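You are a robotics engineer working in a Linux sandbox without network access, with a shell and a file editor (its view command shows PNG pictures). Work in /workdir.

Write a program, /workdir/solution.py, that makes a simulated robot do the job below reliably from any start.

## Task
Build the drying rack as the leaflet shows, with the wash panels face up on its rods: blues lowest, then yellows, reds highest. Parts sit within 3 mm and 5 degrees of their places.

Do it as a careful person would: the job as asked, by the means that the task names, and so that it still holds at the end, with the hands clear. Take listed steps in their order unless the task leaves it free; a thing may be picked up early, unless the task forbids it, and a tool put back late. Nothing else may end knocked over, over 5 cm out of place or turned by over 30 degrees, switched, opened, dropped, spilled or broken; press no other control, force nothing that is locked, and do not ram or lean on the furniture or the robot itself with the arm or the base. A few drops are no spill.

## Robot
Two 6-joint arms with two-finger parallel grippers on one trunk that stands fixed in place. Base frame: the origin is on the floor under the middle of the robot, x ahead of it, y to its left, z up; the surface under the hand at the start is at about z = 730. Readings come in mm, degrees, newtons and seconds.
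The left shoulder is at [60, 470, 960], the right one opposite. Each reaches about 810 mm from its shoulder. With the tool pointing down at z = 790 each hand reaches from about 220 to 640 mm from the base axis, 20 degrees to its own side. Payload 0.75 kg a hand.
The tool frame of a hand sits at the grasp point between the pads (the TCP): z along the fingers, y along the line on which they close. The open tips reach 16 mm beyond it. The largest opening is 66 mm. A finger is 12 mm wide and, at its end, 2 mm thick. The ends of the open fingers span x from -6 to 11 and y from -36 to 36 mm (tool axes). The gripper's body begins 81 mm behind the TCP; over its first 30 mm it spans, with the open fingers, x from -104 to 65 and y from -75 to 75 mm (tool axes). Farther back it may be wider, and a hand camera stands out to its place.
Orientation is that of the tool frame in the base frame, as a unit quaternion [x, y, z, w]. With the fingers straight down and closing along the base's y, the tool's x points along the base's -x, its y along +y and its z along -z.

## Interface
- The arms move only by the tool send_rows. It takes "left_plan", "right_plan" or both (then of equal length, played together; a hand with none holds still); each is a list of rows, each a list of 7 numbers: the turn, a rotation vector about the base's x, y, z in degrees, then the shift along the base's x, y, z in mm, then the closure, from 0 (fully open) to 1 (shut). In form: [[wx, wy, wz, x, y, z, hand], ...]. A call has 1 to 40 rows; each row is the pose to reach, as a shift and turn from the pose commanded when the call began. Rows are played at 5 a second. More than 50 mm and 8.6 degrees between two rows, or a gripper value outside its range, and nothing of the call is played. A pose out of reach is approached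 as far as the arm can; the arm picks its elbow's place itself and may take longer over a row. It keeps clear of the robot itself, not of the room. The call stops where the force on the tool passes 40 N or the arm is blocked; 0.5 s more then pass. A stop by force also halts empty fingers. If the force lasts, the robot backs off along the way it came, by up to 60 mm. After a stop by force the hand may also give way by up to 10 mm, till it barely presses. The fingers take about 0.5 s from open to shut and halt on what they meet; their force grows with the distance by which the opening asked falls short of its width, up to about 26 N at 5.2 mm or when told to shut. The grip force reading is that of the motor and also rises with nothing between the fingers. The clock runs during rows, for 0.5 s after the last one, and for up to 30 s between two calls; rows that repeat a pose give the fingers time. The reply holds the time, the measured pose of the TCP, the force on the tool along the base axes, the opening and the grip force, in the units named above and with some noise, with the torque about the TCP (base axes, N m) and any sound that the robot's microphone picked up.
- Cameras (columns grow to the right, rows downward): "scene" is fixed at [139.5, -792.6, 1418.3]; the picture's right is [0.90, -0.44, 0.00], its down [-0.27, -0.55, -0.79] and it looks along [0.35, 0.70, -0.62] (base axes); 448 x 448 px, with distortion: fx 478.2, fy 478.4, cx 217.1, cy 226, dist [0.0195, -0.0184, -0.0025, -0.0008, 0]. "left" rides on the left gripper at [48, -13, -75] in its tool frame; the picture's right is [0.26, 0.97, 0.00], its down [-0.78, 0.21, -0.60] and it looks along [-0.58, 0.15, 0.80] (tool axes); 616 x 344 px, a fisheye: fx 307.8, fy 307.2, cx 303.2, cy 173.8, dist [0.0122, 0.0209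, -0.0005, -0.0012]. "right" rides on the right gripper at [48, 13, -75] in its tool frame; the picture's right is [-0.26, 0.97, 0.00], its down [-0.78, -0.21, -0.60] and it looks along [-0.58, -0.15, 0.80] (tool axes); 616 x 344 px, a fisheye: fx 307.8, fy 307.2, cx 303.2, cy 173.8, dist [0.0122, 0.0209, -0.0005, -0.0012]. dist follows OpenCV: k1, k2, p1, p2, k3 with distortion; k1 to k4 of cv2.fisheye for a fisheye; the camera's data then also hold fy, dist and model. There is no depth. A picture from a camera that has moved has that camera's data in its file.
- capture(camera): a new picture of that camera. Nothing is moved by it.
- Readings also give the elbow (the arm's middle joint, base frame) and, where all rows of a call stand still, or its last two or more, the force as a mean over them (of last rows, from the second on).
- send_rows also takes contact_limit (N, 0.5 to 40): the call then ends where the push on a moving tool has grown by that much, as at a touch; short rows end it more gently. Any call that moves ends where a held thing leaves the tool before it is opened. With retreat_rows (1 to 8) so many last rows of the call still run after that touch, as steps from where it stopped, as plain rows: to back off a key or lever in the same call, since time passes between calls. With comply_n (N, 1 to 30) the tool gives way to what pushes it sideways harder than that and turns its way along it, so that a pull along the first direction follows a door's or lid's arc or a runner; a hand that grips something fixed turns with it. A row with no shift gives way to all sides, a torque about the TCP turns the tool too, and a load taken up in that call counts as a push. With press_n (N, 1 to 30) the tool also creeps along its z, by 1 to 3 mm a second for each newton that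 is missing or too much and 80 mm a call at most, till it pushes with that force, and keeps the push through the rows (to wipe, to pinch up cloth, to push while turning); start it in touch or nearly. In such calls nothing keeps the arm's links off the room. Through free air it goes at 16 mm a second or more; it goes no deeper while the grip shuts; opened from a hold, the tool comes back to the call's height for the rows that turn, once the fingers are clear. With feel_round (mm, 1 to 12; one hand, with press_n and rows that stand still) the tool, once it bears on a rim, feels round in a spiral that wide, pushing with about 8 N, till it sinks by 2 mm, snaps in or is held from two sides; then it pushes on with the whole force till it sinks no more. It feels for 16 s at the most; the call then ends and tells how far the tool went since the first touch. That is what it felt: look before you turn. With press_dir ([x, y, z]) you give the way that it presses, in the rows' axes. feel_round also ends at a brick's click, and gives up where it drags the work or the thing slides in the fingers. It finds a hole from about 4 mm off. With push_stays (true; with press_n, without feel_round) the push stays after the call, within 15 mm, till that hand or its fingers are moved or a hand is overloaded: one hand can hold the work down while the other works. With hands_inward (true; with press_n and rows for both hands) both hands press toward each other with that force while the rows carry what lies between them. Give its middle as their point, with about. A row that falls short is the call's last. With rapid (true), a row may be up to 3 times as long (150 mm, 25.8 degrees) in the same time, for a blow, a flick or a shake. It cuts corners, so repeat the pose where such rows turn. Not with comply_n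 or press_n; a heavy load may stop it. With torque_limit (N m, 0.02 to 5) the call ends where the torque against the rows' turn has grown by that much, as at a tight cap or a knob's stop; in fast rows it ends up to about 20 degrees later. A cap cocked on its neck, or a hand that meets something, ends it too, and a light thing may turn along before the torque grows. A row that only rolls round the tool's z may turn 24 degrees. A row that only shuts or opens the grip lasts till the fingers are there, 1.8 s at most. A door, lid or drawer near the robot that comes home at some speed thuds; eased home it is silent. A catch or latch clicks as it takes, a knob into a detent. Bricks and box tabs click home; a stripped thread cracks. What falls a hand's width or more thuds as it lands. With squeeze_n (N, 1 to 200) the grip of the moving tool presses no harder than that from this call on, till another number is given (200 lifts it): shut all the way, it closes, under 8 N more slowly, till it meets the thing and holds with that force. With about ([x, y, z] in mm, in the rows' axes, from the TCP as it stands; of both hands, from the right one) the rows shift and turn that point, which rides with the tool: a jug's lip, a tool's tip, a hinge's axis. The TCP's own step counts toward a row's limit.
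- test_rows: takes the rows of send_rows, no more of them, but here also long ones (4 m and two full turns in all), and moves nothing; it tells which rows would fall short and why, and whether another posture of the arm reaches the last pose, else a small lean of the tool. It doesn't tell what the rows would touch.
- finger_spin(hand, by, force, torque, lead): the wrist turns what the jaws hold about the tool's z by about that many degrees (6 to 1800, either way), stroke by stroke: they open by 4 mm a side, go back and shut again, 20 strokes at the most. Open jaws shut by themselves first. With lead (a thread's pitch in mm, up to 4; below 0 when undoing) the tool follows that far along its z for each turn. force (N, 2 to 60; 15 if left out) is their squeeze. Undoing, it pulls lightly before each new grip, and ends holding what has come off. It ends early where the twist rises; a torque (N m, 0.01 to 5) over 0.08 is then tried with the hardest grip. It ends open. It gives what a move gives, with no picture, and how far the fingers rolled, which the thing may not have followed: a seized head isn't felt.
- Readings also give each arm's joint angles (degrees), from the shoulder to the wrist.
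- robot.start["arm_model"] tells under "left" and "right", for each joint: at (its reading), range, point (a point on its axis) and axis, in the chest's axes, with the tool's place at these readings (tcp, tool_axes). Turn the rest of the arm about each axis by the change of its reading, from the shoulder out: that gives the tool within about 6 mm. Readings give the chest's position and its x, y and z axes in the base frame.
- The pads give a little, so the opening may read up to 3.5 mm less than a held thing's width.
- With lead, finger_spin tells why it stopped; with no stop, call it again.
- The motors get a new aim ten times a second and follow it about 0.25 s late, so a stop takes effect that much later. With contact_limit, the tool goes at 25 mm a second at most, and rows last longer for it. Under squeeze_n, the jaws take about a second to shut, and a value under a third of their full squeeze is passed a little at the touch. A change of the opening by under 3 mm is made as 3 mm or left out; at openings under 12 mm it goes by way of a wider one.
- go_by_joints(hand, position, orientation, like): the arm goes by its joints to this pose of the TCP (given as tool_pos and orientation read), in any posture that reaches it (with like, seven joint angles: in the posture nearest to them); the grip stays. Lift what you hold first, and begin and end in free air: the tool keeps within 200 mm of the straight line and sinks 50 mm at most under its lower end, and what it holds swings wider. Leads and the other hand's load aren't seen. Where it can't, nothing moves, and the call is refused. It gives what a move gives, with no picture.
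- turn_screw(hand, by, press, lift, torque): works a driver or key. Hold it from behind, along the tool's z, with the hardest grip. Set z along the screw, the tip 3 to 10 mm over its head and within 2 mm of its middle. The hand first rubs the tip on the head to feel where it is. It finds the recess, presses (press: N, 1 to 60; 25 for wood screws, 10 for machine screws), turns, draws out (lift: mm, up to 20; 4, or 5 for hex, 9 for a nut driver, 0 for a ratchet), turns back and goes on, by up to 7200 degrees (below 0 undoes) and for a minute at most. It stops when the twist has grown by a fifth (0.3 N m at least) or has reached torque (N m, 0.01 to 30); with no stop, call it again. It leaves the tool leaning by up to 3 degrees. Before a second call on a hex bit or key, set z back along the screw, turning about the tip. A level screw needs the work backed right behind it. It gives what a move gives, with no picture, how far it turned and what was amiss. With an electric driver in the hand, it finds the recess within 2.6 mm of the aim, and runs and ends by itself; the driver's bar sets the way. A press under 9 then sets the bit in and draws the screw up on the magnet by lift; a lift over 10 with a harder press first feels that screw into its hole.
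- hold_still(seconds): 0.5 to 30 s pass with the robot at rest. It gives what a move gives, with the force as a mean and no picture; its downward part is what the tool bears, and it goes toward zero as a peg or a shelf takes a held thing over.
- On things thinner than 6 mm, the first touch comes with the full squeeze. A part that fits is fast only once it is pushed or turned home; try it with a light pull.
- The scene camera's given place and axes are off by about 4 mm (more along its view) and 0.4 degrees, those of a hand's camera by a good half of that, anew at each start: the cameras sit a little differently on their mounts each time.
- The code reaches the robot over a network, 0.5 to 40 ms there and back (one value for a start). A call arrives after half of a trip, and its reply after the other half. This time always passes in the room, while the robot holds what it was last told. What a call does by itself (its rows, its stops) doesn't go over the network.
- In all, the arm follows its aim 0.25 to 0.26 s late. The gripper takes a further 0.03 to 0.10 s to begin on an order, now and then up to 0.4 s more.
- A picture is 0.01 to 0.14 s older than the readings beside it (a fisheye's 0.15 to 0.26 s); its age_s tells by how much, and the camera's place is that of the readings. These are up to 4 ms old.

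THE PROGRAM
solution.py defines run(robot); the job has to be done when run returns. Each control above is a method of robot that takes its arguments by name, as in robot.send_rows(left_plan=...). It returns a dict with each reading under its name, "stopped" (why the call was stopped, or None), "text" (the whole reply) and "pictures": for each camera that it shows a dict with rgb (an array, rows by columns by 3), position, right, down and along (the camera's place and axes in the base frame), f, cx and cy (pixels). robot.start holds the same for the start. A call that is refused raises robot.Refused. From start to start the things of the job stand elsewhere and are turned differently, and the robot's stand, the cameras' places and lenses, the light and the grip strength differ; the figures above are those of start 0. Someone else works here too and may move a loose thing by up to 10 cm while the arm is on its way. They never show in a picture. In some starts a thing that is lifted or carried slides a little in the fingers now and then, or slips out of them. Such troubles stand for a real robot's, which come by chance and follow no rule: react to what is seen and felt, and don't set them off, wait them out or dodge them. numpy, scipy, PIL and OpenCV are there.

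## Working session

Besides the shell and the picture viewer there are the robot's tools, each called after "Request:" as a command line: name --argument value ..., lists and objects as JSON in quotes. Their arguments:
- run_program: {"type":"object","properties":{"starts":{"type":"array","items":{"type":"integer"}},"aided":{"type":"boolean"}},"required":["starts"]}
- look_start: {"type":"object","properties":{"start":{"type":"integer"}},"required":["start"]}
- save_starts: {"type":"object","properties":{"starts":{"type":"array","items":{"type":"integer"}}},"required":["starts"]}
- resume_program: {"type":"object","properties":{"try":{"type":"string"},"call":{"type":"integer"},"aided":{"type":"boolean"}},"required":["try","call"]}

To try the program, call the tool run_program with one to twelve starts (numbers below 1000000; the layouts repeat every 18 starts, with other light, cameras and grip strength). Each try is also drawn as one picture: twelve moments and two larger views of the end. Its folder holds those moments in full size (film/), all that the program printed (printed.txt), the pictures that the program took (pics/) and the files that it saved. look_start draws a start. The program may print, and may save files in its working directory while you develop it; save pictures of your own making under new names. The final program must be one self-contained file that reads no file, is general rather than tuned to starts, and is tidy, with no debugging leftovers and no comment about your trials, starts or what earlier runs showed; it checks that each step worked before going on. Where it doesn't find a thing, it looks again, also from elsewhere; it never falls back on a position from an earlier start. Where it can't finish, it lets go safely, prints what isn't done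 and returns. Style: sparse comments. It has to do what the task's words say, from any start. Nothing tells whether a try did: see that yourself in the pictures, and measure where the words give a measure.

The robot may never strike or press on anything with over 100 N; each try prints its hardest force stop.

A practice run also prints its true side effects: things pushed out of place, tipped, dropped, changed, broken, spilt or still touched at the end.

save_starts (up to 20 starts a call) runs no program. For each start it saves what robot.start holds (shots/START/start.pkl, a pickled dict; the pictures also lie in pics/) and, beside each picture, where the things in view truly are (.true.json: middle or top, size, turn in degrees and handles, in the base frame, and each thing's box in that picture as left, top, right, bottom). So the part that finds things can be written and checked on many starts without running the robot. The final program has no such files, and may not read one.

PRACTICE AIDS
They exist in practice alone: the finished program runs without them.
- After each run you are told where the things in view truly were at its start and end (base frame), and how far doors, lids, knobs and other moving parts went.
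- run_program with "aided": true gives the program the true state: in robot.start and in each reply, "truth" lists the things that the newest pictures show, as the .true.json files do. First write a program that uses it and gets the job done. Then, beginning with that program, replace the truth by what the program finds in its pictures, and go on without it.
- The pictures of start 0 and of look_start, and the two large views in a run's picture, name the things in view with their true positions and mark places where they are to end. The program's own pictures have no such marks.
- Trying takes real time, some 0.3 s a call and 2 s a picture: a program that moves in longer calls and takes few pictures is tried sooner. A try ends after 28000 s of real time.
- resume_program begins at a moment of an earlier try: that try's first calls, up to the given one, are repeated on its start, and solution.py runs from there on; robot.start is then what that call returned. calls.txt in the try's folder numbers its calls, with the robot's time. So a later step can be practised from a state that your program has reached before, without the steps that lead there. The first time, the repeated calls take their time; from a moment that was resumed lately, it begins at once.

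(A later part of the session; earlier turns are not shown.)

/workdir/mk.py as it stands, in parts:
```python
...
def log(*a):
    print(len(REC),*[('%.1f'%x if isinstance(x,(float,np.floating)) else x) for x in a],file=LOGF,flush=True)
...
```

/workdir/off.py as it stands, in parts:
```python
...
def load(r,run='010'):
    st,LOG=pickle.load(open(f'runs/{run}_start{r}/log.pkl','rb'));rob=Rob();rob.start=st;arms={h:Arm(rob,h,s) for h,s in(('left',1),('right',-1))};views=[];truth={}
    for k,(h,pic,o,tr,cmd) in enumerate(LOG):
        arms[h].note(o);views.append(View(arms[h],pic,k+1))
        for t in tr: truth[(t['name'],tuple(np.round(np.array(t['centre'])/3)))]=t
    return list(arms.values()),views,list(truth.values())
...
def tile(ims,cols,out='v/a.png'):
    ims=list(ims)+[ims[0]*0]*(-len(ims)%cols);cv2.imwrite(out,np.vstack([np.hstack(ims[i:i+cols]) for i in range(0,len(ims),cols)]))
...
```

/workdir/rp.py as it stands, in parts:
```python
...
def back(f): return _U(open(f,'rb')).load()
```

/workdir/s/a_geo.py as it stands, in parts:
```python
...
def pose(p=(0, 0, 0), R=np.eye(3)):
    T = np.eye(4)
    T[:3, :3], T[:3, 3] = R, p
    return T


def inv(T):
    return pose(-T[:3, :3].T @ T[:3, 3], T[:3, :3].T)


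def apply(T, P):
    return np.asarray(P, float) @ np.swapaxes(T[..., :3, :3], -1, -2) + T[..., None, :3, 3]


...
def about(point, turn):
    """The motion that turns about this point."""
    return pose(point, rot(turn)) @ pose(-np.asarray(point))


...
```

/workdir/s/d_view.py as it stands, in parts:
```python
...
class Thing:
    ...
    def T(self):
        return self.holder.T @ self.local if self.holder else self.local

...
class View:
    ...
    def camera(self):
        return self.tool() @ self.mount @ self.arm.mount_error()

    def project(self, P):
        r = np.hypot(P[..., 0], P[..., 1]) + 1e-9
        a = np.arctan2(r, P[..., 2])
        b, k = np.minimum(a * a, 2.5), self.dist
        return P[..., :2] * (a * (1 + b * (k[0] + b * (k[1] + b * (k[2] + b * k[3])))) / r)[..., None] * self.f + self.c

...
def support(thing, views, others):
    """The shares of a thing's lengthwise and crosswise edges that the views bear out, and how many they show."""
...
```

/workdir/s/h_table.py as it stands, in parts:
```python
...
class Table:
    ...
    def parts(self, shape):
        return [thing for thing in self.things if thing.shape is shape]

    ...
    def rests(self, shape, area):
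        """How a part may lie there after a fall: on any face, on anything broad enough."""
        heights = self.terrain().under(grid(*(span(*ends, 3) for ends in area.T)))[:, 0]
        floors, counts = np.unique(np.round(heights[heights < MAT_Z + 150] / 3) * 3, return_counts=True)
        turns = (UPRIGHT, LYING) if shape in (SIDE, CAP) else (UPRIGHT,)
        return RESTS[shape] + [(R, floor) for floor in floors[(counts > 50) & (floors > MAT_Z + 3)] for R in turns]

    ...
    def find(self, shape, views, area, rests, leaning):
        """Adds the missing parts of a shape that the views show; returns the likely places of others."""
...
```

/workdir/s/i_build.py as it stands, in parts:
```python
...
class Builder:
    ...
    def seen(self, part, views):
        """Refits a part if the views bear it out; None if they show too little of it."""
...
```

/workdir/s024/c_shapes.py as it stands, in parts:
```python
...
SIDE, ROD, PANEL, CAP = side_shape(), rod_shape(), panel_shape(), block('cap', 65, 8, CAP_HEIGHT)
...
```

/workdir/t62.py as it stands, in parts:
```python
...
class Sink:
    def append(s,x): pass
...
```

```bash
cd /workdir && cat t69.py; cat t62.py; cat mk.py; ls st | tr '\n' ' '; cat o1.txt | tail -2
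```

```text
exec(open('rp.py').read())
QUIET=True
def holes(T,views,others):
    out=[]
    for view,x in itertools.product(views,(-PEG_X,PEG_X)):
        camera=view.camera();points=apply(T,[(x,0,0),(x*0.78,0,0)]);uv=view.project(apply(inv(camera),points))
        a=angle(camera[:3,3]-points[0],-T[:3,2])
        if a<78 and view.shows(uv).all() and not hidden(view,camera[:3,3],points,others).any():
            h,f=view.sample(uv[None])[0].sum(1);out.append('%d@%d'%(100-100*h/f,a))
    return out
ims=[]
for f in sorted(glob.glob('st/f024*.pkl')):
    B,shape,area,views=back(f)
    if shape is not CAP or len(views)>3: continue
    tb=B.table;found=[]
    for R,floor in tb.rests(CAP,area):
      for R in (UPRIGHT,LYING):
        for score,T in proposals(CAP,R,floor,views,2,area,2.0,tb.things[1:]):
            t=Thing(CAP,T);t.since=views[0].number
            if not tb.overlaps(t): sh=tb.fit_found(t,views,tb.terrain());found.append((evidence(t,views,tb.things),t,sh,score))
    e,t,sh,score=max(found,key=lambda x:x[0]);print(f[3:],t.middle,e,100*sh,score)
    c=pose(CAP.middle);T0=t.T
    for roll in(0,90,180,270):
        T=T0@c@pose(R=rot(X*roll))@inv(c);sh=fit(t,[T],FREE,views,tb.things);print('    holes to',-t.T[:3,2],evidence(t,views,tb.things),100*sh,*holes(t.T,views,tb.things))
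    for v in views:
        u=v.project(apply(inv(v.camera()),t.middle))[0];im=cv2.getRectSubPix((255*(v.image[:,:,::-1]/65280.)**.8).astype(np.uint8),(200,130),tuple(u));ims.append(im[::-1,::-1])
tile(ims,6)
# t62.py RUN_startK : in-hand states, and states after each search
exec(open('rp.py').read())
import copy
d=sys.argv[1];H=[]
def snap(tb):
    out=[]
    for t in tb.things:
        c=copy.copy(t)
        if isinstance(t.holder,Thing): c.local,c.holder=t.T,None
        out.append(c)
    return out
_m=Builder.measure_load
def measure_load(self,move,view):
    S=snap(self.table);m=copy.copy(move);m.part=S[self.table.things.index(move.part)];m.arm=copy.copy(move.arm)
    v=copy.copy(view);v.arm=m.arm;m.part.holder=m.arm;m.arm.load=m.part
    _m(self,move,view)
    H.append((ROB.i,m,v,S,move.part.local))
Builder.measure_load=measure_load
_f=Table.find
def find(tb,shape,views,area,rests,leaning):
    if ROB.i>60 and leaning and (shape is not ROD) and (shape is CAP or len(views)>3) and len(views)<12: keep((B0[0],shape,area,list(views)),'st/f%s_%d.pkl'%(d,ROB.i))
    return _f(tb,shape,views,area,rests,leaning)
Table.find=find
B0=[];_i=Builder.__init__
def init(s,r): _i(s,r);B0.append(s)
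Builder.__init__=init
class Sink:
    def append(s,x): pass
VIEWS=Sink()
replay(d,int(sys.argv[2]) if len(sys.argv)>2 else 10**9)
keep(H,'st/h%s.pkl'%d);print(d,len(H))
# mk.py dev [patch code] | final
import sys,glob,re
src=''.join(open(f).read() for f in sorted(glob.glob('/workdir/s/*.py')))
if sys.argv[1]=='final':
    src=''.join(l for l in src.splitlines(True) if not l.rstrip().endswith('# dev'))
else:
    src+='''

import pickle,collections,traceback,time as _t
np.set_printoptions(precision=1,suppress=True,linewidth=220)
VIEWS=collections.deque(maxlen=1);SEARCHES=collections.deque(maxlen=0);REC=[];LOGF=None
def log(*a):
    print(len(REC),*[('%.1f'%x if isinstance(x,(float,np.floating)) else x) for x in a],file=LOGF,flush=True)
def _slim(o):
    o=dict(o)
    if 'pictures' in o: o['pictures']={k:{a:b for a,b in p.items() if a!='rgb'} for k,p in o['pictures'].items()}
    return o
class _Rec:
    def __init__(s,r): s.r=r;s.start=r.start;s.Refused=r.Refused
    def __getattr__(s,n):
        def f(**k):
            o=getattr(s.r,n)(**k);REC.append((n,k,_slim(o)))
            if o.get('stopped'): log('STOPPED',o['stopped'])
            if 'sound' in o.get('text','').lower() or 'thud' in o.get('text',''): log('SOUND',[l for l in o['text'].splitlines() if 'sound' in l.lower() or 'thud' in l])
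            return o
        return f
_run=run
def run(robot):
    global LOGF
    LOGF=open('log.txt','w');t0=_t.process_time()
    try: _run(_Rec(robot))
    except Exception: log(traceback.format_exc());print(traceback.format_exc()[-300:])
    pickle.dump((_slim(robot.start),REC),open('rec.pkl','wb'));log('cpu',_t.process_time()-t0)
'''+(sys.argv[2] if len(sys.argv)>2 else '')+'\n'
open('/workdir/solution.py','w').write(src);compile(src,'s','exec');print(len(src.splitlines()),'lines')
b023_start42_705.pkl b023_start46_1012.pkl b42.pkl ba020_start42.pkl ba020_start49.pkl f024_start57_730.pkl f024_start57_742.pkl f024_start59_1005.pkl f024_start59_1018.pkl f024_start59_1266.pkl f024_start59_1286.pkl f024_start59_1330.pkl f024_start59_1344.pkl f024_start59_1580.pkl f024_start59_960.pkl f024_start59_975.pkl f024_start59_987.pkl f024_start63_714.pkl f024_start65_1075.pkl f024_start65_1100.pkl f024_start65_1241.pkl f024_start65_651.pkl f024_start65_750.pkl f024_start65_771.pkl h024_start57.pkl h024_start58.pkl h024_start59.pkl h024_start63.pkl h024_start64.pkl h024_start65.pkl s020_start37_919.pkl s020_start44_265.pkl s020_start45_627.pkl s020_start50_375.pkl s022_start45_64.pkl s022_start51_583.pkl v45.pkl views_022_start44.pkl views_022_start45.pkl views_022_start49.pkl 61 -90 [314. -99.] 26s Rc[w18 lean57 up1 [ 431. -273.]] Rc[seat lean12 up1 final]
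61 180 [335.  -1.] 13s Stuck('a cap is out of reach')
```

```bash
cd /workdir && export OMP_NUM_THREADS=1 && cat > t72.py <<'E'
exec(open('rp.py').read())
QUIET=True
ims=[]
for f in sorted(glob.glob('st/f024*.pkl')):
    B,shape,area,views=back(f)
    if shape is not CAP: print(f[3:],shape.name,len(views));continue
    tb=B.table;n=len(tb.things);t0=time.time()
    d=tb.find(CAP,views,area,tb.rests(CAP,area),True)
    for t in tb.things[n:]:
        up=t.T[:3,2].copy();v=B.seen(t,views[-3:]);print(f[3:],len(views),t.middle,'up',up,'->',t.T[:3,2],v,100*support(t,views[-3:],tb.things)[0],'%.0fs'%(time.time()-t0))
        for v in views[-3:]:
            u=v.project(apply(inv(v.camera()),t.middle))[0];im=cv2.getRectSubPix((255*(v.image[:,:,::-1]/65280.)**.8).astype(np.uint8),(220,130),tuple(u));im=im[::-1,::-1].copy();cv2.putText(im,f[13:-4],(2,12),0,.4,(0,255,255));ims.append(im)
    if len(tb.things)==n: print(f[3:],len(views),'none',d)
tile(ims,6)
E
python t72.py
```

```text
f024_start57_730.pkl 3 none [array([539.2,  -9.7, 769.5]), array([526. , -58.9, 878. ]), array([526.8, -46. , 880.3]), array([527. , -41.3, 875.4]), array([530.7, -41.8, 878.6]), array([527.5, -40.8, 875. ]), array([527.2, -20.4, 875.1]), array([601.9,  65.3, 792.7]), array([602.6,  64.7, 796. ]), array([541.5, -42.4, 798. ]), array([601.2,  68.8, 779. ]), array([706.5, 113.4, 738. ]), array([661.2, 129.6, 799. ]), array([661. , 129.2, 799.1]), array([688.9, 109.1, 780. ]), array([529.1, -20. , 876. ]), array([523.7, -39.4, 754.7]), array([527.2, -18.3, 879. ]), array([524.4,   9.8, 875. ]), array([713.7,  95. , 750. ]), array([712.7, 110.7, 751. ]), array([706. , 115.2, 758. ]), array([706. , 115.2, 758. ]), array([522.6,   9.9, 876. ]), array([672.6, 121.1, 780. ]), array([658.4, 126.1, 798. ]),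 array([715.2, 119.1, 750. ]), array([520.7,   9.3, 879. ]), array([707.9, 113.2, 761. ]), array([519.9, -28.3, 767. ]), array([724.8,  82.8, 739. ]), array([706. ,  97.9, 758. ]), array([674.8, 120.2, 779. ]), array([522.5, -24.1, 762. ]), array([706.6, 115.7, 759. ]), array([689.4, 110.6, 761. ]), array([690.5, 131. , 780. ]), array([674.8, 120. , 779. ]), array([520.8, -40.9, 768. ]), array([689.4, 110.8, 761. ]), array([519.6, -45.4, 767. ]), array([691.3, 130.7, 751. ]), array([696.9, 135.6, 750. ]), array([689. , 133.3, 759. ]), array([689., 110., 759.]), array([691.5, 121.4, 751. ])]
f024_start57_742.pkl 8 [402.7  66.3 751.2] up [ 0. -0.  1.] -> [ 0. -0.  1.] True [94.2 93.8] 34s
f024_start59_1005.pkl 3 [332.7  -8.  750.5] up [-0.  1.  0.] -> [-0.  1.  0.] True [79.5 80.8] 5s
f024_start59_1018.pkl 8 [332.9  -9.2 750.1] up [-0.  1.  0.] -> [-0.  1.  0.] True [66.9 55. ] 16s
f024_start59_1266.pkl 3 [344.5  70.7 750.8] up [-0.3  0.9  0. ] -> [ 0.3 -0.9 -0. ] True [92.8 74.3] 10s
f024_start59_1286.pkl 3 [345.   77.  750.9] up [-0.3  1.   0. ] -> [ 0.3 -1.  -0. ] True [91.2 96.4] 4s
f024_start59_1330.pkl 3 [503.6  41.9 887.3] up [-0. -1. -0.] -> [0. 1. 0.] True [66.5 71.9] 13s
f024_start59_1344.pkl 8 [503.9  41.4 887.3] up [0. 1. 0.] -> [0. 1. 0.] None [90. 80.] 37s
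f024_start59_1580.pkl panel 8
f024_start59_960.pkl 3 [449.6 -55.2 807.4] up [ 1.  -0.   0.2] -> [ 1.  -0.   0.2] True [86.5 65.6] 16s
f024_start59_975.pkl 6 none [array([331.8,  -8.3, 750. ]), array([331.8,  -8.3, 750. ]), array([454.2, -51.5, 798. ]), array([443.4, -54.5, 818.5]), array([443.4, -54.5, 818.6]), array([442.4, -54.6, 819. ]), array([454.3, -31.7, 840.5]), array([332.7,  -4.8, 752.2]), array([448. , -52.1, 839. ]), array([451. , -52.8, 840. ]), array([442.3, -17.1, 823.5]), array([439.8, -52.9, 858. ]), array([440.9, -52.8, 857. ]), array([408. , -42. , 905.5]), array([ 387.5, -154.4,  777.4]), array([438.6, -39.3, 863.1]), array([452.8, -52.4, 839. ]), array([425.7, -52. , 876. ]), array([507.4,  62.8, 783.7]), array([425.6, -40. , 876. ]), array([392.3, -81.2, 899. ]), array([426.4, -53.9, 878. ]), array([439.6, -37.6, 858. ]), array([420.3, -52.8, 878. ]), array([426.7, -40.1, 875. ]), array([392.4, -81.2, 899. ]), array([403.5, -49.9, 876. ]), array([ 302.2, -139.8,  858. ]), array([436.9, -54.1, 857. ]), array([469.6, -36.7, 840. ]), array([424.4, -52. , 875. ]), array([ 397.2, -114.5,  780. ]), array([398.2, -50.1, 899. ]), array([ 387.9, -154.7,  779. ]), array([428.1, -52.1, 875. ]), array([448.3, -35.2, 839. ]), array([397.2, -65.4, 900. ]), array([ 398.4, -113.4,  779. ]), array([423.4, -35.9, 879. ]), array([391.6, -83.4, 900. ]), array([ 388.1, -154.8,  779. ]), array([419.4, -51.2, 879. ]), array([398.4, -79. , 878. ]), array([ 379.7, -164.5,  798. ]), array([442.2,   4.3, 819. ]), array([614., 161., 738.]), array([423.3, -19.6, 879. ]), array([616. , 124.3, 739. ]), array([424.7, -84.2, 762. ]), array([610.4, 134.2, 758. ]), array([ 391.5, -117. ,  798. ]), array([ 388.3, -133.4,  797. ]), array([610.2, 128.9, 758. ]), array([423.1, -95.2, 762.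 ]), array([609. , 134.1, 759. ]), array([612.1, 129.5, 751. ]), array([611.6,  32.9, 751. ]), array([ 379.3, -163.2,  797. ]), array([422.9, -95.1, 761. ]), array([613.8, 172.6, 739. ]), array([611.8, 105.5, 751. ]), array([614.1, 129.9, 750. ]), array([615.6, 123.9, 738. ]), array([ 381. , -163.5,  797. ]), array([589.4, 108.4, 768. ]), array([383.1, 336.3, 768. ]), array([592. , 122.1, 758. ]), array([592.9, 129.9, 759. ]), array([592.7, 103. , 759. ])]
f024_start59_987.pkl 11 [332.9  -9.6 750.2] up [ 0. -1. -0.] -> [-0.  1. -0.] True [33.3 91.7] 61s
f024_start63_714.pkl 3 [426.3 172.6 751.8] up [-0. -0.  1.] -> [-0. -0.  1.] True [79.7 71.7] 13s
f024_start65_1075.pkl 3 [517.  303.3 750.3] up [-0.  1. -0.] -> [-0.  1.  0.] True [82.4 79.5] 3s
f024_start65_1100.pkl 3 [517.4 300.1 750.2] up [-0.  1. -0.] -> [-0.  1.  0.] True [86.3 87.2] 3s
f024_start65_1241.pkl 3 [512.7 159.6 750.6] up [-0.  1. -0.] -> [-0.  1. -0.] True [94.4 98.1] 14s
f024_start65_651.pkl 3 [506.3  83.1 874.8] up [ 0.  -1.  -0.1] -> [ 0.  -1.  -0.1] True [83.8 97.1] 13s
f024_start65_750.pkl 3 [516.1 218.7 750.6] up [0.5 0.9 0. ] -> [0.5 0.9 0. ] True [79.1 72.5] 6s
f024_start65_771.pkl 3 [513.3 211.  750.4] up [-0.5 -0.8  0. ] -> [ 0.5  0.8 -0. ] True [86.8 85.3] 8s
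```

```bash
cd /workdir && cat > p025.txt <<'E'
_adv=Builder.advance
def advance(self,step,avoid):
    if step[0].shape is CAP and not hasattr(self,'faked') and len(self.table.parts(CAP))==2:
        self.faked=True;caps=self.table.parts(CAP);k=int(abs(self.table.mat.T[0,3])*1000)
        a,b=caps[k%2],caps[1-k%2]
        a.local=a.local@about(CAP.middle,X*(90,-90)[k//2%2]);a.fake=1;b.shift=(22,-22,40,-40)[k//4%4];log('FAKE',a.middle,b.shift)
    return _adv(self,step,avoid)
Builder.advance=advance
_fr=fit_roll
def fit_roll(cap,views,others):
    if not getattr(cap,'fake',0): _fr(cap,views,others);log('  roll',cap.T[:3,2])
_seen=Builder.seen
def seen(self,part,views):
    v=_seen(self,part,views)
    if v and getattr(part,'shift',0) and len(views)==1 and self.move.part is part:
        part.local=part.local@pose(X*part.shift);log('SHIFT',part.shift);part.shift=0
    return v
Builder.seen=seen
_rel=Builder.release
def release(self,arm,opening):
    if arm.load: arm.load.fake=0
    return _rel(self,arm,opening)
Builder.release=release
E
python mk.py dev "$(cat p025.txt)" && rm -rf s025 && cp -r s s025
```

```text
1862 lines
```

Request:
run_program --starts '[68,69,70,71,72,73]'

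```text
start 68: the program ran to its end; ended at 2170 s after 887 calls; force stops 0; side effects: none; picture: runs/025_start68/film.png
truly, at the start (base frame, mm): notched side middle [575.0, 220.0, 765.0], turned -90.0 degrees; rack rod middle [350.0, 340.0, 754.0], turned -90.0 degrees; ultramarine wash panel middle [414.0, -230.0, 753.0], turned -90.0 degrees; notched side middle [575.0, 268.0, 765.0], turned -90.0 degrees; rack rod middle [390.0, 340.0, 754.0], turned -90.0 degrees; phthalo blue wash panel middle [566.0, -145.0, 753.0], turned -90.0 degrees; notched side middle [575.0, 316.0, 765.0], turned -90.0 degrees; rack rod middle [430.0, 340.0, 754.0], turned -90.0 degrees; gamboge wash panel middle [414.0, -315.0, 753.0], turned -90.0 degrees; notched side middle [575.0, 364.0, 765.0], turned -90.0 degrees; rack rod middle [470.0, 340.0, 754.0], turned -90.0 degrees; lemon yellow wash panel middle [566.0, -230.0, 753.0], turned -90.0 degrees; notched side middle [510.0, 520.0, 738.0], turned 89.0 degrees; rack rod middle [350.0, 55.0, 754.0], turned -90.0 degrees; scarlet wash panel middle [566.0, -315.0, 753.0], turned -90.0 degrees; notched side middle [575.0, 460.0, 765.0], turned -90.0 degrees
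truly, at the end (base frame, mm): notched side middle [555.0, 145.0, 783.0], turned -90.0 degrees; rack rod middle [583.0, 57.0, 862.0], turned 90.0 degrees; ultramarine wash panel middle [554.0, 89.0, 797.0], turned -91.0 degrees; notched side middle [555.0, -35.0, 783.0], turned 90.0 degrees; rack rod middle [528.0, 55.0, 862.0], turned -90.0 degrees; phthalo blue wash panel middle [556.0, 18.0, 797.0], turned -91.0 degrees; notched side middle [556.0, -35.0, 819.0], turned 90.0 degrees; rack rod middle [527.0, 55.0, 826.0], turned -90.0 degrees; gamboge wash panel middle [554.0, 90.0, 833.0], turned -91.0 degrees; notched side middle [555.0, 145.0, 855.0], turned -90.0 degrees; rack rod middle [583.0, 56.0, 826.0], turned -90.0 degrees; lemon yellow wash panel middle [555.0, 18.0, 833.0], turned -90.0 degrees; notched side middle [556.0, -35.0, 855.0], turned 91.0 degrees; rack rod middle [528.0, 54.0, 790.0], turned -90.0 degrees; scarlet wash panel middle [554.0, 91.0, 869.0], turned -90.0 degrees; notched side middle [555.0, 145.0, 819.0], turned -90.0 degrees

start 69: the program ran to its end; ended at 1982 s after 802 calls; force stops 0; side effects: none; picture: runs/025_start69/film.png
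truly, at the start (base frame, mm): notched side middle [575.0, 220.0, 765.0], turned -90.0 degrees; rack rod middle [350.0, 340.0, 754.0], turned -90.0 degrees; ultramarine wash panel middle [414.0, -230.0, 753.0], turned -90.0 degrees; notched side middle [575.0, 268.0, 765.0], turned -90.0 degrees; rack rod middle [390.0, 340.0, 754.0], turned -90.0 degrees; phthalo blue wash panel middle [566.0, -145.0, 753.0], turned -90.0 degrees; notched side middle [575.0, 316.0, 765.0], turned -90.0 degrees; rack rod middle [430.0, 340.0, 754.0], turned -90.0 degrees; gamboge wash panel middle [414.0, -315.0, 753.0], turned -90.0 degrees; notched side middle [575.0, 364.0, 765.0], turned -90.0 degrees; rack rod middle [470.0, 340.0, 754.0], turned -90.0 degrees; lemon yellow wash panel middle [566.0, -230.0, 753.0], turned -90.0 degrees; notched side middle [575.0, 412.0, 765.0], turned -90.0 degrees; rack rod middle [350.0, 55.0, 754.0], turned -90.0 degrees; scarlet wash panel middle [566.0, -315.0, 753.0], turned -90.0 degrees; notched side middle [575.0, 460.0, 765.0], turned -90.0 degrees
truly, at the end (base frame, mm): notched side middle [555.0, 145.0, 783.0], turned -90.0 degrees; rack rod middle [527.0, 56.0, 826.0], turned -90.0 degrees; ultramarine wash panel middle [554.0, 91.0, 797.0], turned -91.0 degrees; notched side middle [555.0, -35.0, 783.0], turned 90.0 degrees; rack rod middle [527.0, 54.0, 862.0], turned -90.0 degrees; phthalo blue wash panel middle [556.0, 20.0, 797.0], turned -91.0 degrees; notched side middle [555.0, 145.0, 819.0], turned -89.0 degrees; rack rod middle [583.0, 55.0, 862.0], turned -90.0 degrees; gamboge wash panel middle [556.0, 92.0, 833.0], turned -89.0 degrees; notched side middle [556.0, -35.0, 855.0], turned 90.0 degrees; rack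 rod middle [583.0, 55.0, 826.0], turned -90.0 degrees; lemon yellow wash panel middle [555.0, 18.0, 833.0], turned -90.0 degrees; notched side middle [555.0, 145.0, 855.0], turned -89.0 degrees; rack rod middle [527.0, 56.0, 790.0], turned -90.0 degrees; scarlet wash panel middle [555.0, 91.0, 869.0], turned -91.0 degrees; notched side middle [556.0, -35.0, 819.0], turned 91.0 degrees

start 70: the program ran to its end; ended at 2921 s after 1168 calls; force stops 0; side effects: none; picture: runs/025_start70/film.png
truly, at the start (base frame, mm): notched side middle [625.0, 120.0, 765.0], turned -90.0 degrees; rack rod middle [400.0, 240.0, 754.0], turned -90.0 degrees; ultramarine wash panel middle [464.0, -330.0, 753.0], turned -90.0 degrees; notched side middle [625.0, 168.0, 765.0], turned -90.0 degrees; rack rod middle [440.0, 240.0, 754.0], turned -90.0 degrees; phthalo blue wash panel middle [616.0, -245.0, 753.0], turned -90.0 degrees; notched side middle [633.0, 214.0, 765.0], turned 86.0 degrees; rack rod middle [480.0, 240.0, 754.0], turned -90.0 degrees; gamboge wash panel middle [464.0, -415.0, 753.0], turned -90.0 degrees; notched side middle [625.0, 264.0, 765.0], turned -90.0 degrees; rack rod middle [520.0, 240.0, 754.0], turned -90.0 degrees; lemon yellow wash panel middle [616.0, -330.0, 753.0], turned -90.0 degrees; notched side middle [625.0, 312.0, 765.0], turned -90.0 degrees; rack rod middle [400.0, -45.0, 754.0], turned -90.0 degrees; scarlet wash panel middle [616.0, -415.0, 753.0], turned -90.0 degrees; notched side middle [625.0, 360.0, 765.0], turned -90.0 degrees
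truly, at the end (base frame, mm): notched side middle [605.0, 45.0, 783.0], turned -90.0 degrees; rack rod middle [575.0, -46.0, 862.0], turned 90.0 degrees; ultramarine wash panel middle [605.0, -9.0, 797.0], turned -90.0 degrees; notched side middle [604.0, -135.0, 783.0], turned -90.0 degrees; rack rod middle [632.0, -45.0, 862.0], turned -90.0 degrees; phthalo blue wash panel middle [605.0, -82.0, 797.0], turned -90.0 degrees; notched side middle [604.0, 45.0, 819.0], turned 90.0 degrees; rack rod middle [576.0, -45.0, 826.0], turned 90.0 degrees; gamboge wash panel middle [604.0, -10.0, 833.0], turned -90.0 degrees; notched side middle [604.0, -136.0, 855.0], turned 90.0 degrees; rack rod middle [632.0, -44.0, 826.0], turned -90.0 degrees; lemon yellow wash panel middle [603.0, -82.0, 833.0], turned -90.0 degrees; notched side middle [604.0, 45.0, 855.0], turned -90.0 degrees; rack rod middle [576.0, -45.0, 790.0], turned -90.0 degrees; scarlet wash panel middle [604.0, -9.0, 869.0], turned -90.0 degrees; notched side middle [604.0, -136.0, 819.0], turned 90.0 degrees

start 71: the program ran to its end; ended at 1799 s after 722 calls; force stops 0; side effects: none; picture: runs/025_start71/film.png
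truly, at the start (base frame, mm): notched side middle [525.0, 170.0, 765.0], turned -90.0 degrees; rack rod middle [300.0, 290.0, 754.0], turned -90.0 degrees; ultramarine wash panel middle [364.0, -280.0, 753.0], turned -90.0 degrees; notched side middle [620.0, 296.0, 753.0], turned -4.0 degrees; rack rod middle [340.0, 290.0, 754.0], turned -90.0 degrees; phthalo blue wash panel middle [516.0, -195.0, 753.0], turned -90.0 degrees; notched side middle [525.0, 266.0, 765.0], turned -90.0 degrees; rack rod middle [380.0, 290.0, 754.0], turned -90.0 degrees; gamboge wash panel middle [364.0, -365.0, 753.0], turned -90.0 degrees; notched side middle [525.0, 314.0, 765.0], turned -90.0 degrees; rack rod middle [420.0, 290.0, 754.0], turned -90.0 degrees; lemon yellow wash panel middle [516.0, -280.0, 753.0], turned -90.0 degrees; notched side middle [525.0, 362.0, 765.0], turned -90.0 degrees; rack rod middle [300.0, 5.0, 754.0], turned -90.0 degrees; scarlet wash panel middle [516.0, -365.0, 753.0], turned -90.0 degrees; notched side middle [509.0, 456.0, 761.0], turned -60.0 degrees
truly, at the end (base frame, mm): notched side middle [505.0, 95.0, 783.0], turned -90.0 degrees; rack rod middle [477.0, 16.0, 862.0], turned -90.0 degrees; ultramarine wash panel middle [504.0, 42.0, 797.0], turned -90.0 degrees; notched side middle [506.0, -77.0, 856.0], turned -90.0 degrees; rack rod middle [533.0, 16.0, 862.0], turned -90.0 degrees; phthalo blue wash panel middle [505.0, -30.0, 797.0], turned -90.0 degrees; notched side middle [505.0, 96.0, 819.0], turned -90.0 degrees; rack rod middle [478.0, 13.0, 826.0], turned -90.0 degrees; gamboge wash panel middle [506.0, 48.0, 833.0], turned -92.0 degrees; notched side middle [505.0, 96.0, 855.0], turned -90.0 degrees; rack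 rod middle [533.0, 10.0, 826.0], turned -89.0 degrees; lemon yellow wash panel middle [505.0, -23.0, 833.0], turned -91.0 degrees; notched side middle [506.0, -80.0, 820.0], turned 90.0 degrees; rack rod middle [478.0, 7.0, 790.0], turned -90.0 degrees; scarlet wash panel middle [506.0, 53.0, 869.0], turned -90.0 degrees; notched side middle [506.0, -83.0, 784.0], turned 90.0 degrees
Stopped: the base was lost. Not in place: the left cap, 126 mm up; the right cap, 126 mm up

start 72: the program ran to its end; ended at 1924 s after 805 calls; force stops 0; side effects: none; picture: runs/025_start72/film.png
truly, at the start (base frame, mm): notched side middle [525.0, 120.0, 765.0], turned -90.0 degrees; rack rod middle [300.0, 240.0, 754.0], turned -90.0 degrees; ultramarine wash panel middle [364.0, -330.0, 753.0], turned -90.0 degrees; notched side middle [525.0, 168.0, 765.0], turned -90.0 degrees; rack rod middle [340.0, 240.0, 754.0], turned -90.0 degrees; phthalo blue wash panel middle [516.0, -245.0, 753.0], turned -90.0 degrees; notched side middle [525.0, 216.0, 765.0], turned -90.0 degrees; rack rod middle [380.0, 240.0, 754.0], turned -90.0 degrees; gamboge wash panel middle [364.0, -415.0, 753.0], turned -90.0 degrees; notched side middle [525.0, 264.0, 765.0], turned -90.0 degrees; rack rod middle [420.0, 240.0, 754.0], turned -90.0 degrees; lemon yellow wash panel middle [516.0, -330.0, 753.0], turned -90.0 degrees; notched side middle [562.0, 307.0, 765.0], turned 83.0 degrees; rack rod middle [300.0, -45.0, 754.0], turned -90.0 degrees; scarlet wash panel middle [516.0, -415.0, 753.0], turned -90.0 degrees; notched side middle [477.0, 426.0, 738.0], turned 6.0 degrees
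truly, at the end (base frame, mm): notched side middle [505.0, 45.0, 783.0], turned -90.0 degrees; rack rod middle [533.0, -44.0, 826.0], turned 90.0 degrees; ultramarine wash panel middle [505.0, -10.0, 797.0], turned -91.0 degrees; notched side middle [505.0, -135.0, 783.0], turned 90.0 degrees; rack rod middle [533.0, -44.0, 862.0], turned 90.0 degrees; phthalo blue wash panel middle [505.0, -81.0, 797.0], turned -91.0 degrees; notched side middle [505.0, 45.0, 819.0], turned -90.0 degrees; rack rod middle [477.0, -46.0, 862.0], turned -90.0 degrees; gamboge wash panel middle [506.0, -11.0, 833.0], turned -90.0 degrees; notched side middle [505.0, 45.0, 855.0], turned -90.0 degrees; rack rod middle [477.0, -45.0, 826.0], turned -90.0 degrees; lemon yellow wash panel middle [506.0, -81.0, 833.0], turned -90.0 degrees; notched side middle [505.0, -135.0, 819.0], turned -90.0 degrees; rack rod middle [477.0, -44.0, 790.0], turned -90.0 degrees; scarlet wash panel middle [505.0, -9.0, 869.0], turned -90.0 degrees; notched side middle [505.0, -135.0, 855.0], turned -90.0 degrees

start 73: the program ran to its end; ended at 2434 s after 903 calls; force stops 0; side effects: none; picture: runs/025_start73/film.png
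truly, at the start (base frame, mm): notched side middle [625.0, 120.0, 765.0], turned -90.0 degrees; rack rod middle [399.0, 240.0, 754.0], turned -90.0 degrees; ultramarine wash panel middle [464.0, -330.0, 753.0], turned -90.0 degrees; notched side middle [625.0, 168.0, 765.0], turned -90.0 degrees; rack rod middle [439.0, 240.0, 754.0], turned -90.0 degrees; phthalo blue wash panel middle [616.0, -245.0, 753.0], turned -90.0 degrees; notched side middle [613.0, 224.0, 765.0], turned 95.0 degrees; rack rod middle [479.0, 240.0, 754.0], turned -90.0 degrees; gamboge wash panel middle [464.0, -415.0, 753.0], turned -90.0 degrees; notched side middle [625.0, 264.0, 765.0], turned -90.0 degrees; rack rod middle [519.0, 240.0, 754.0], turned -90.0 degrees; lemon yellow wash panel middle [616.0, -330.0, 753.0], turned -90.0 degrees; notched side middle [625.0, 312.0, 765.0], turned -90.0 degrees; rack rod middle [400.0, -45.0, 754.0], turned -90.0 degrees; scarlet wash panel middle [616.0, -415.0, 753.0], turned -90.0 degrees; notched side middle [621.0, 429.0, 738.0], turned 21.0 degrees
truly, at the end (base frame, mm): notched side middle [606.0, 46.0, 783.0], turned -90.0 degrees; rack rod middle [400.0, 240.0, 754.0], turned -90.0 degrees; ultramarine wash panel middle [520.0, -49.0, 758.0], turned -91.0 degrees; notched side middle [516.0, -19.0, 776.0], turned -2.0 degrees; rack rod middle [440.0, 240.0, 754.0], turned -90.0 degrees; phthalo blue wash panel middle [603.0, -82.0, 797.0], turned -87.0 degrees; notched side middle [620.0, 189.0, 765.0], turned 90.0 degrees; rack rod middle [480.0, 240.0, 754.0], turned -90.0 degrees; gamboge wash panel middle [464.0, -415.0, 753.0], turned -90.0 degrees; notched side middle [625.0, 264.0, 765.0], turned -90.0 degrees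; rack rod middle [520.0, 240.0, 754.0], turned -90.0 degrees; lemon yellow wash panel middle [616.0, -330.0, 753.0], turned -90.0 degrees; notched side middle [606.0, -134.0, 783.0], turned -90.0 degrees; rack rod middle [579.0, -41.0, 790.0], turned -90.0 degrees; scarlet wash panel middle [713.0, -11.0, 750.0], turned -90.0 degrees; notched side middle [621.0, 429.0, 738.0], turned 21.0 degrees
Stopped: a panel was not found. Not in place: the left ultramarine panel, 52 mm up; the left side, 54 mm up; the right side, 54 mm up; the far rod, 84 mm up; the near rod, 84 mm up; the left gamboge panel, 88 mm up; the right lemon panel, 88 mm up; the left side, 90 mm up; the right side, 90 mm up; the far rod, 120 mm up; the near rod, 120 mm up; the left scarlet panel, 124 mm up; the right rose panel, 124 mm up; the left cap, 126 mm up; the right cap, 126 mm up
```

```bash
cd /workdir; python sm.py 025 2>&1 | cut -c1-220; cat lg.sh; for s in 68 69 70 72; do echo == $s; n=$(grep -n FAKE runs/025_start$s/log.txt | cut -d: -f1); tail -n +$n runs/025_start$s/log.txt | grep -v ' look\|down\|seen\|found' | cut -c1-130 | head -40; done
```

```text
start68 lS<0.3,-0.3 amiss@85 rS<* rS>0.2,-0.3 fR<0.0,0.8 nR<-0.2,-0.5 lP>* lP<0.3,-1.4 rP>1.9,-0.4 lS<0.0,0.3 rS<* rS>1.1,-0.1 fR<-0.1,-0.5 nR<-0.1,0.3 lP>* lP<1.0,-1.9 lP<-0.7,-0.6 push3.7>1.0 rP>1.2,-0.6 lS<0.5,0.5x2 r
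start69 lS<0.3,-0.2 rS<* rS>0.5,0.2 fR<-0.1,0.5 nR<-0.1,-1.3 lP>* lP<0.9,-0.8 rP>1.7,-0.3 push-3.2>1.5 lS<0.2,0.4 rS<* rS>0.8,0.1 fR<-0.1,-0.5 nR<-0.1,-0.3 lP>* lP<1.4,0.5 rP>0.7,-0.4 lS<0.8,0.8 rS<* rS>0.9,-0.0 fR<-0.1,
start70 lS<1.2,-0.4 rS<* rS<* rS<* rS>0.1,0.4 fR>-0.1,0.3 nR>-0.1,0.0 lP>1.2,-0.1 rP>1.1,-0.8 lS<0.8,0.1 rS<* rS>0.3,-0.7 fR<* fR>-0.1,1.5 nR<-0.0,-0.8 lP>* lP>1.0,-0.3 rP>2.9,-0.5 rP>-0.5,-0.7 lS<1.0,0.2 rS<* rS>1.0,-0.
start71 lS<0.4,-0.1 rS<* rS>0.9,0.1x2 fR<-0.0,-0.5 nR<-0.3,1.5 amiss@194 lP>-0.1,-0.4 rP>0.2,0.5 lS<-0.2,0.6 rS<* rS>0.3,-0.1 fR<0.0,0.0 nR<0.1,0.5 lP>* lP>1.3,-0.5 rP>0.4,0.7 lS<-0.1,0.5 rS<* rS>1.1,-0.0 fR<-0.1,-0.2 nR
start72 lS<-0.0,0.2 rS<* rS>-0.1,0.1 fR>-0.1,1.3 nR>-0.0,1.2 lP>0.4,0.0 rP>0.4,0.6 lS<-0.4,0.5 rS<* rS>0.8,-0.1 fR<-0.1,1.5 nR<-0.1,-1.7 push-1.7>-0.5 lP>* lP>0.8,-0.7 push2.7>0.3 rP>1.9,0.4 lS<0.2,0.0 rS<* rS>-0.2,-0.2 
start73 lS<0.4,-0.1 amiss@84 rS<* rS>0.4,-0.6 fR>-0.2,-0.2 nR>-0.1,0.0 lP>1.3,-0.6 push-3.8>1.0 rP>0.4,-0.5 amiss@270 amiss@280 lS<1.1,-0.3 search@287 lS<0.8,-0.1x4 search@457 X<* search@525 lP>* search@642 lP>0.6,-0.9 s
#!/bin/bash
# lg.sh run from to [pattern]
awk -v a=${2:-0} -v b=${3:-99999} '$1+0>=a && $1+0<=b' runs/$1/log.txt | grep -E "${4:-plan|put|placed|STOP|search|amiss|SOUND|False|None|gripped|cpu|Error}" | sed 's/  */ /g; s/\[ /[/g; s/ \]/]/g' | cut -c1-${W:-150}
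== 68
745 FAKE [434.3 -24.8 751. ] -22
745 plan the left cap, 126 mm up 9.2 True left from [433.8 139.1 751. ] grasp [-39.    0.   20.9   0.  -12.    0. ] 38
747 SHIFT -22
749   settle [ 1.1 -0.9 -0.9 -0.2  0.3  0.2]
750   settle [ 0.2  0.2  0.3  0.1 -0.2  0.2]
752   gripped 14.8 [-0.1 -0.1  0.2  0.2 -0.2 -0.2]
754   in hand [71.4 10. ] [31. 19.] [0. 0. 0. 0. 0. 0.]
754   scan 23.4 32.0 [96.7 91.7]
756   settle [0.1 0.6 0.4 0.2 0.2 0. ]
757   settle [ 0.2  0.2 -1.1 -0.4 -0.2  0.3]
765   roll [-0.  0.  1.]
765 plan the left cap, 126 mm up 10.7 True left from [437.7 137.6 751. ] grasp [-39.    0.   20.9   0.  -12.    0. ] 26
769   settle [ 1.3  0.6  1.4 -0.   0.2  0. ]
770   settle [-0.1  0.6 -1.   0.1 -0.2 -0.2]
772   gripped 14.8 [ 1.6 -2.5  1.   0.  -0.3 -0.2]
774   in hand [96.8 90.5] [29. 19.] [ 0.4 -0.4 -0.4  0.3 -0.3  0.3]
774   scan 0.5 -1.0 [96.8 90.5]
774   to True 4.3 [551.4 147.3 867.8]
776   in hand [93.5 95.2] [29. 19.] [ 0.1  0.7 -1.1  0.1  0.4  0.3]
776   to True 1.3 [550.9 147.2 867.8]
778   settle [ 0.3  1.8 -0.1  0.   0.6  0.2]
779   settle [ 0.9 -0.9  2.2 -0.2 -0.3 -0.3]
780   settle [-0.3 -1.  -0.1  0.  -0.2  0.2]
781   settle [ 0.6  1.3 -0.5  0.   0.1  0.1]
782   settle [-0.6 -0.2 -1.1  0.   0.1  0.1]
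782   put [ 0.6  0.1 15.7 -0.  -0.1 -0.1]
784   caged [ 0.1  0.8 -0.6  0.8  0.4 -0. ] [70.  88.5] [88. 24.]
789   placed [ 1.1  0.2 -0.3 -0.1  0.2  0.6]
789 plan the right cap, 126 mm up 47.9 False right from [434.3 -24.8 751. ] grasp [-52.7  18.    9.  -89.2 -14.1  14.1] 26
794   settle [-1.   0.6 -0.6 -0.2 -0.1  0.2]
795   settle [ 0.9 -0.6  0.4  0.   0.  -0.1]
797   gripped 14.8 [ 1.9 -0.5  0.6  0.1 -0.2 -0.3]
799   in hand [86.7 57.9] [28. 17.] [-0.7  0.3  0.4  0.5  0.2 -0.2]
799   scan -0.1 8.5 [86.7 78.9]
799   to False 28.7 [415.3  -8.1 742. ]
800 STOPPED stopped in row 1 (right hand): the held thing left the tool; the commanded pose is now the measured one
803 search cap [429.7 -24.7 752. ]
813   roll [-0. -0.  1.]
815   roll [-0. -0.  1.]
815 plan the right cap, 126 mm up 15.3 True right from [431.7 -29.6 751.1] grasp [-22.5   0.   20.6   0.  -32.    0. ] 38
== 69
659 FAKE [435.  -21.7 751. ] 22
659 plan the left cap, 126 mm up 9.2 True left from [433.6 142.4 751. ] grasp [-39.    0.   20.9   0.  -12.    0. ] 38
661 SHIFT 22
663   settle [-0.  -1.7  1.1  0.1  0.2 -0.1]
664   settle [ 0.6  0.5  1.6  0.  -0.   0.2]
666   gripped 14.8 [ 0.6 -2.5  0.1 -0.2 -0.1 -0.4]
668   in hand [96.7 31.8] [29. 19.] [0. 0. 0. 0. 0. 0.]
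668   scan -20.3 23.0 [97.4 61.5]
670   settle [-1.   0.3  0.7 -0.  -0.1  0.5]
671   settle [ 3.4 -0.6  1.7 -0.2 -0.3 -0.3]
672   settle [-2.2  0.5 -2.3  0.3  0.4  0.1]
673   settle [ 0.1  0.6 -0.3  0.  -0.2 -0.2]
681   roll [0. 0. 1.]
681 plan the left cap, 126 mm up 10.7 True left from [433.3 141.8 751.1] grasp [-39.    0.   20.9   0.  -12.    0. ] 26
685   settle [ 1.2 -0.1  1.  -0.   0.2  0.2]
687   gripped 14.8 [ 0.7 -0.6  0.3  0.  -0.2 -0.5]
689   in hand [93.3 90.5] [28. 19.] [ 0.1 -0.5  0.4  0.2 -0.2 -0.1]
689   scan 0.9 3.5 [96.7 90.5]
689   to True 4.3 [551.  151.4 867.7]
691   in hand [83.9 71.4] [29. 19.] [ 1.  -1.2  4.5  0.3 -3.4 -1.5]
691   to True 4.3 [551.1 151.5 867.7]
693   settle [ 0.3  1.  -0.6  0.2  0.1 -0.1]
694   settle [ 0.2 -0.2  1.7  0.3 -0.   0.3]
694   put [-0.2 -0.  12.8 -0.3  0.  -0.3]
696   caged [ 0.2  1.1 -0.8  0.   0.   1. ] [86.  95.5] [55. 20.]
701   placed [ 0.9  1.2 -0.2 -0.2  0.1  1. ]
701 plan the right cap, 126 mm up 48.1 False right from [435.  -21.7 751. ] grasp [-27.7 -18.    9.   89.2 -14.1 -14.1] 26
706   settle [ 2.1 -0.5  2.7 -0.  -0.2 -0.3]
707   settle [-1.6  0.2 -1.5 -0.3 -0.1 -0.1]
708   settle [ 0.  -0.8 -1.3  0.1  0.1 -0.3]
710   gripped 0.0 [ 3.4  0.4  0.   0.1 -0.2 -0.2]
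713 plan the right cap, 126 mm up 49.3 False right from [434.9 -20.7 750.9] grasp [-52.7 -18.    9.   89.2 -14.1 -14.1] 26
723 search cap [434.9 -20.7 750.9]
734   roll [-0.  0.  1.]
736   roll [-0.  0.  1.]
736 plan the right cap, 126 mm up 33.3 False left from [430.4  55.3 751.3] grasp [ 3.   0.  20.5  0.   0.   0. ] 26
740   settle [ 0.6  0.9  0.1 -0.2  0.1  0.2]
742   gripped 14.8 [ 1.4 -0.7 -0.5  0.2 12.1 -0.1]
744   in hand [88.6 83.3] [33.  4.] [ 0.2 -0.1  1.4 -0.9 -0.6 -0.3]
744   scan -0.1 -0.5 [85.7 83.3]
== 70
900 FAKE [ 485.8 -123.7  751. ] 40
900 plan the left cap, 126 mm up 17.9 True left from [485.   40.3 751. ] grasp [-42.5   0.   20.6   0.  -32.    0. ] 38
902 SHIFT 40
904   settle [-0.3 -1.6 -0.3  0.4  0.2 -0.1]
905   settle [ 0.1  2.   0.1 -0.1 -0.1  0.2]
906   settle [ 0.9  0.7 -0.5 -0.1 -0.1  0.2]
909   settle [ 0.2  1.   0.9  0.1 -0.   0.1]
911   gripped 15.2 [-1.2 -1.3 -0.7 -0.   0.5 -0.2]
913   in hand [64.7 21.1] [29. 17.] [0. 0. 0. 0. 0. 0.]
913   scan -41.2 38.0 [95.3 80. ]
915   settle [ 1.8  0.5 -1.1  0.3  0.1  0.5]
916   settle [ 0.3  0.9 -0.6  0.4 -0.1 -0.1]
924   roll [-0. -0.  1.]
924 plan the left cap, 126 mm up 16.4 True left from [486.   41.  751.6] grasp [-58.5   0.   20.6   0.  -32.    0. ] 38
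928   settle [-2.1 -0.9  1.1 -0.4  0.3  0. ]
929   settle [-0.7  1.1 -0.8  0.6  0.1 -0.1]
931   gripped 15.2 [-1.2  0.4 -0.8  0.4  0.  -0.3]
933   in hand [93.3 61.5] [28. 11.] [-0.8 -0.4  0.7 -0.4 -0.2 -0.6]
933   scan 1.7 7.5 [96.7 92.3]
933   to True 4.4 [599.8  47.8 868. ]
935   in hand [90.3 53.8] [29. 11.] [ 0.3 -0.9  0.1  0.2 -0.2 -0.8]
935   to True 4.4 [600.8  48.6 868.1]
937   settle [ 1.4  4.1 -2.8  0.1  0.1  0.4]
938   settle [ 0.8  0.2  3.2 -0.2 -0.5  0.1]
939   settle [ 0.7  0.7 -1.7 -0.3  0.1  0. ]
940   settle [-0.4 -2.4  3.5 -0.  -0.3  0. ]
941   settle [ 0.5 -0.3 -1.3  0.1  0.3  0.4]
941   put [-0.4 -0.2 16.1 -0.1 -0.3 -0.4]
943   caged [ 0.2  0.1 -0.7  0.5  0.   0.1] [97.4 94.1] [36. 15.]
948   placed [ 1.   0.  -0.1  0.1 -0.1 -0.5]
948 plan the right cap, 126 mm up 49.2 False right from [ 485.8 -123.7  751. ] grasp [-52.7 -18.    9.   89.2 -14.1 -14.1] 26
953   settle [-0.9  0.2 -1.5  0.1 -0.1  0.4]
955   gripped 15.2 [ 1.1  0.7  0.6  0.1 -0.1  0.2]
957   in hand [62.1 80. ] [27. 13.] [-0.3  0.3 -1.5 -1.8 -0.2  0.2]
957   scan 5.3 6.5 [90.  53.3]
957   to False 37.2 [465.9  72.3 750. ]
959   in hand [93.5 38.9] [29. 16.] [ 3.9  1.9 -5.7 -0.9 -0.6 -1.6]
959   to False 25.4 [446.8 -83.1 742. ]
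962   settle [-1.4 -0.  -2.6 -0.  -0.3  0. ]
963   settle [ 1.1  1.5 -0.1 -0.2  0.  -0.1]
== 72
660 FAKE [ 392.7 -124.9  751. ] -40
660 plan the left cap, 126 mm up 10.8 True left from [392.5  38.9 751. ] grasp [-39.    0.   20.9   0.  -12.    0. ] 38
663 SHIFT -40
665   settle [-0.6  2.1 -0.9 -0.1  0.2  0.1]
666   settle [ 0.7 -0.6 -0.6 -0.1  0.2 -0.1]
668   gripped 0.0 [ 1.6 -1.2  2.6  0.2 -0.2 -0.2]
671 plan the left cap, 126 mm up 10.2 True left from [392.3  79.8 751. ] grasp [-19.    0.   20.9   0.  -12.    0. ] 38
675   settle [ 0.4  0.7 -0.2  0.1 -0.   0.1]
677   gripped 15.0 [ 1.2 -2.4  1.7 -0.4 -0.3  0.1]
679   in hand [62.5 33.3] [38. 12.] [0. 0. 0. 0. 0. 0.]
679   scan 40.2 24.0 [96.7 76.9]
681   settle [-0.8 -1.9 -0.7  0.2 -0.2 -0.6]
682   settle [ 0.   0.8  1.2 -0.4 -0.   0.5]
690   roll [-0. -0.  1.]
690 plan the left cap, 126 mm up 12.4 True left from [395.6  36.2 751.2] grasp [-39.    0.   20.9   0.  -12.    0. ] 26
694   settle [ 1.1 -1.3  1.6  0.3 -0.1 -0.1]
695   settle [-0.1  0.6  0.1  0.   0.  -0. ]
697   gripped 14.7 [ 0.8 -1.   0.5  0.  -0.2  0.2]
699   in hand [93.8 50. ] [30. 20.] [ 0.2 -0.2 -0.4 -0.6 -0.2 -0. ]
699   scan 2.0 9.5 [90.  95.5]
699   to True 3.0 [508.6  46.9 867.6]
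701   in hand [90.  59.1] [28. 20.] [ 0.4  0.3  0.4  0.4  0.4 -0.1]
701   to True 5.8 [509.2  47.3 867.7]
703   settle [ 0.9  3.7 -6.4  0.5  0.7 -0. ]
704   settle [-0.2 -1.4 -0.8  0.1 -0.1  0.3]
705   settle [ 0.5 -1.4  0.6 -0.  -0.4  0.3]
706   settle [ 0.7  0.4 -1.6  0.   0.4 -0. ]
707   settle [-0.1  0.2  0.5  0.1  0.2  0. ]
707   put [ 0.2 -0.2 14.2 -0.1 -0.2 -0. ]
709   caged [ 0.2  0.4 -0.5  0.8  0.1  0. ] [97.4 95.5] [75. 20.]
714   placed [-0.5 -0.2 -0.2  0.   0.   0.1]
714 plan the right cap, 126 mm up 51.1 False right from [ 392.7 -124.9  751. ] grasp [-27.7 -18.    9.   89.2 -14.1 -14.1] 26
719   settle [-2.1  2.5  0.6 -0.1 -0.   0.4]
720   settle [ 0.9 -0.2 -0.9 -0.1 -0.   0.2]
722   gripped 15.0 [ 1.4 -0.5  0.   0.2  0.2 -0.1]
724   in hand [65.9 52.9] [42. 15.] [-0.1  0.5 -2.7  3.1 -0.2  0.5]
724   scan 0.2 -1.0 [68.2 47.1]
724   to False 40.1 [373.9  -0.6 750. ]
726   in hand [66.7 75. ] [40. 18.] [-1.   0.5  0.1 -1.  -0.2  0.6]
726   to False 41.8 [354.1 -48.4 750. ]
```

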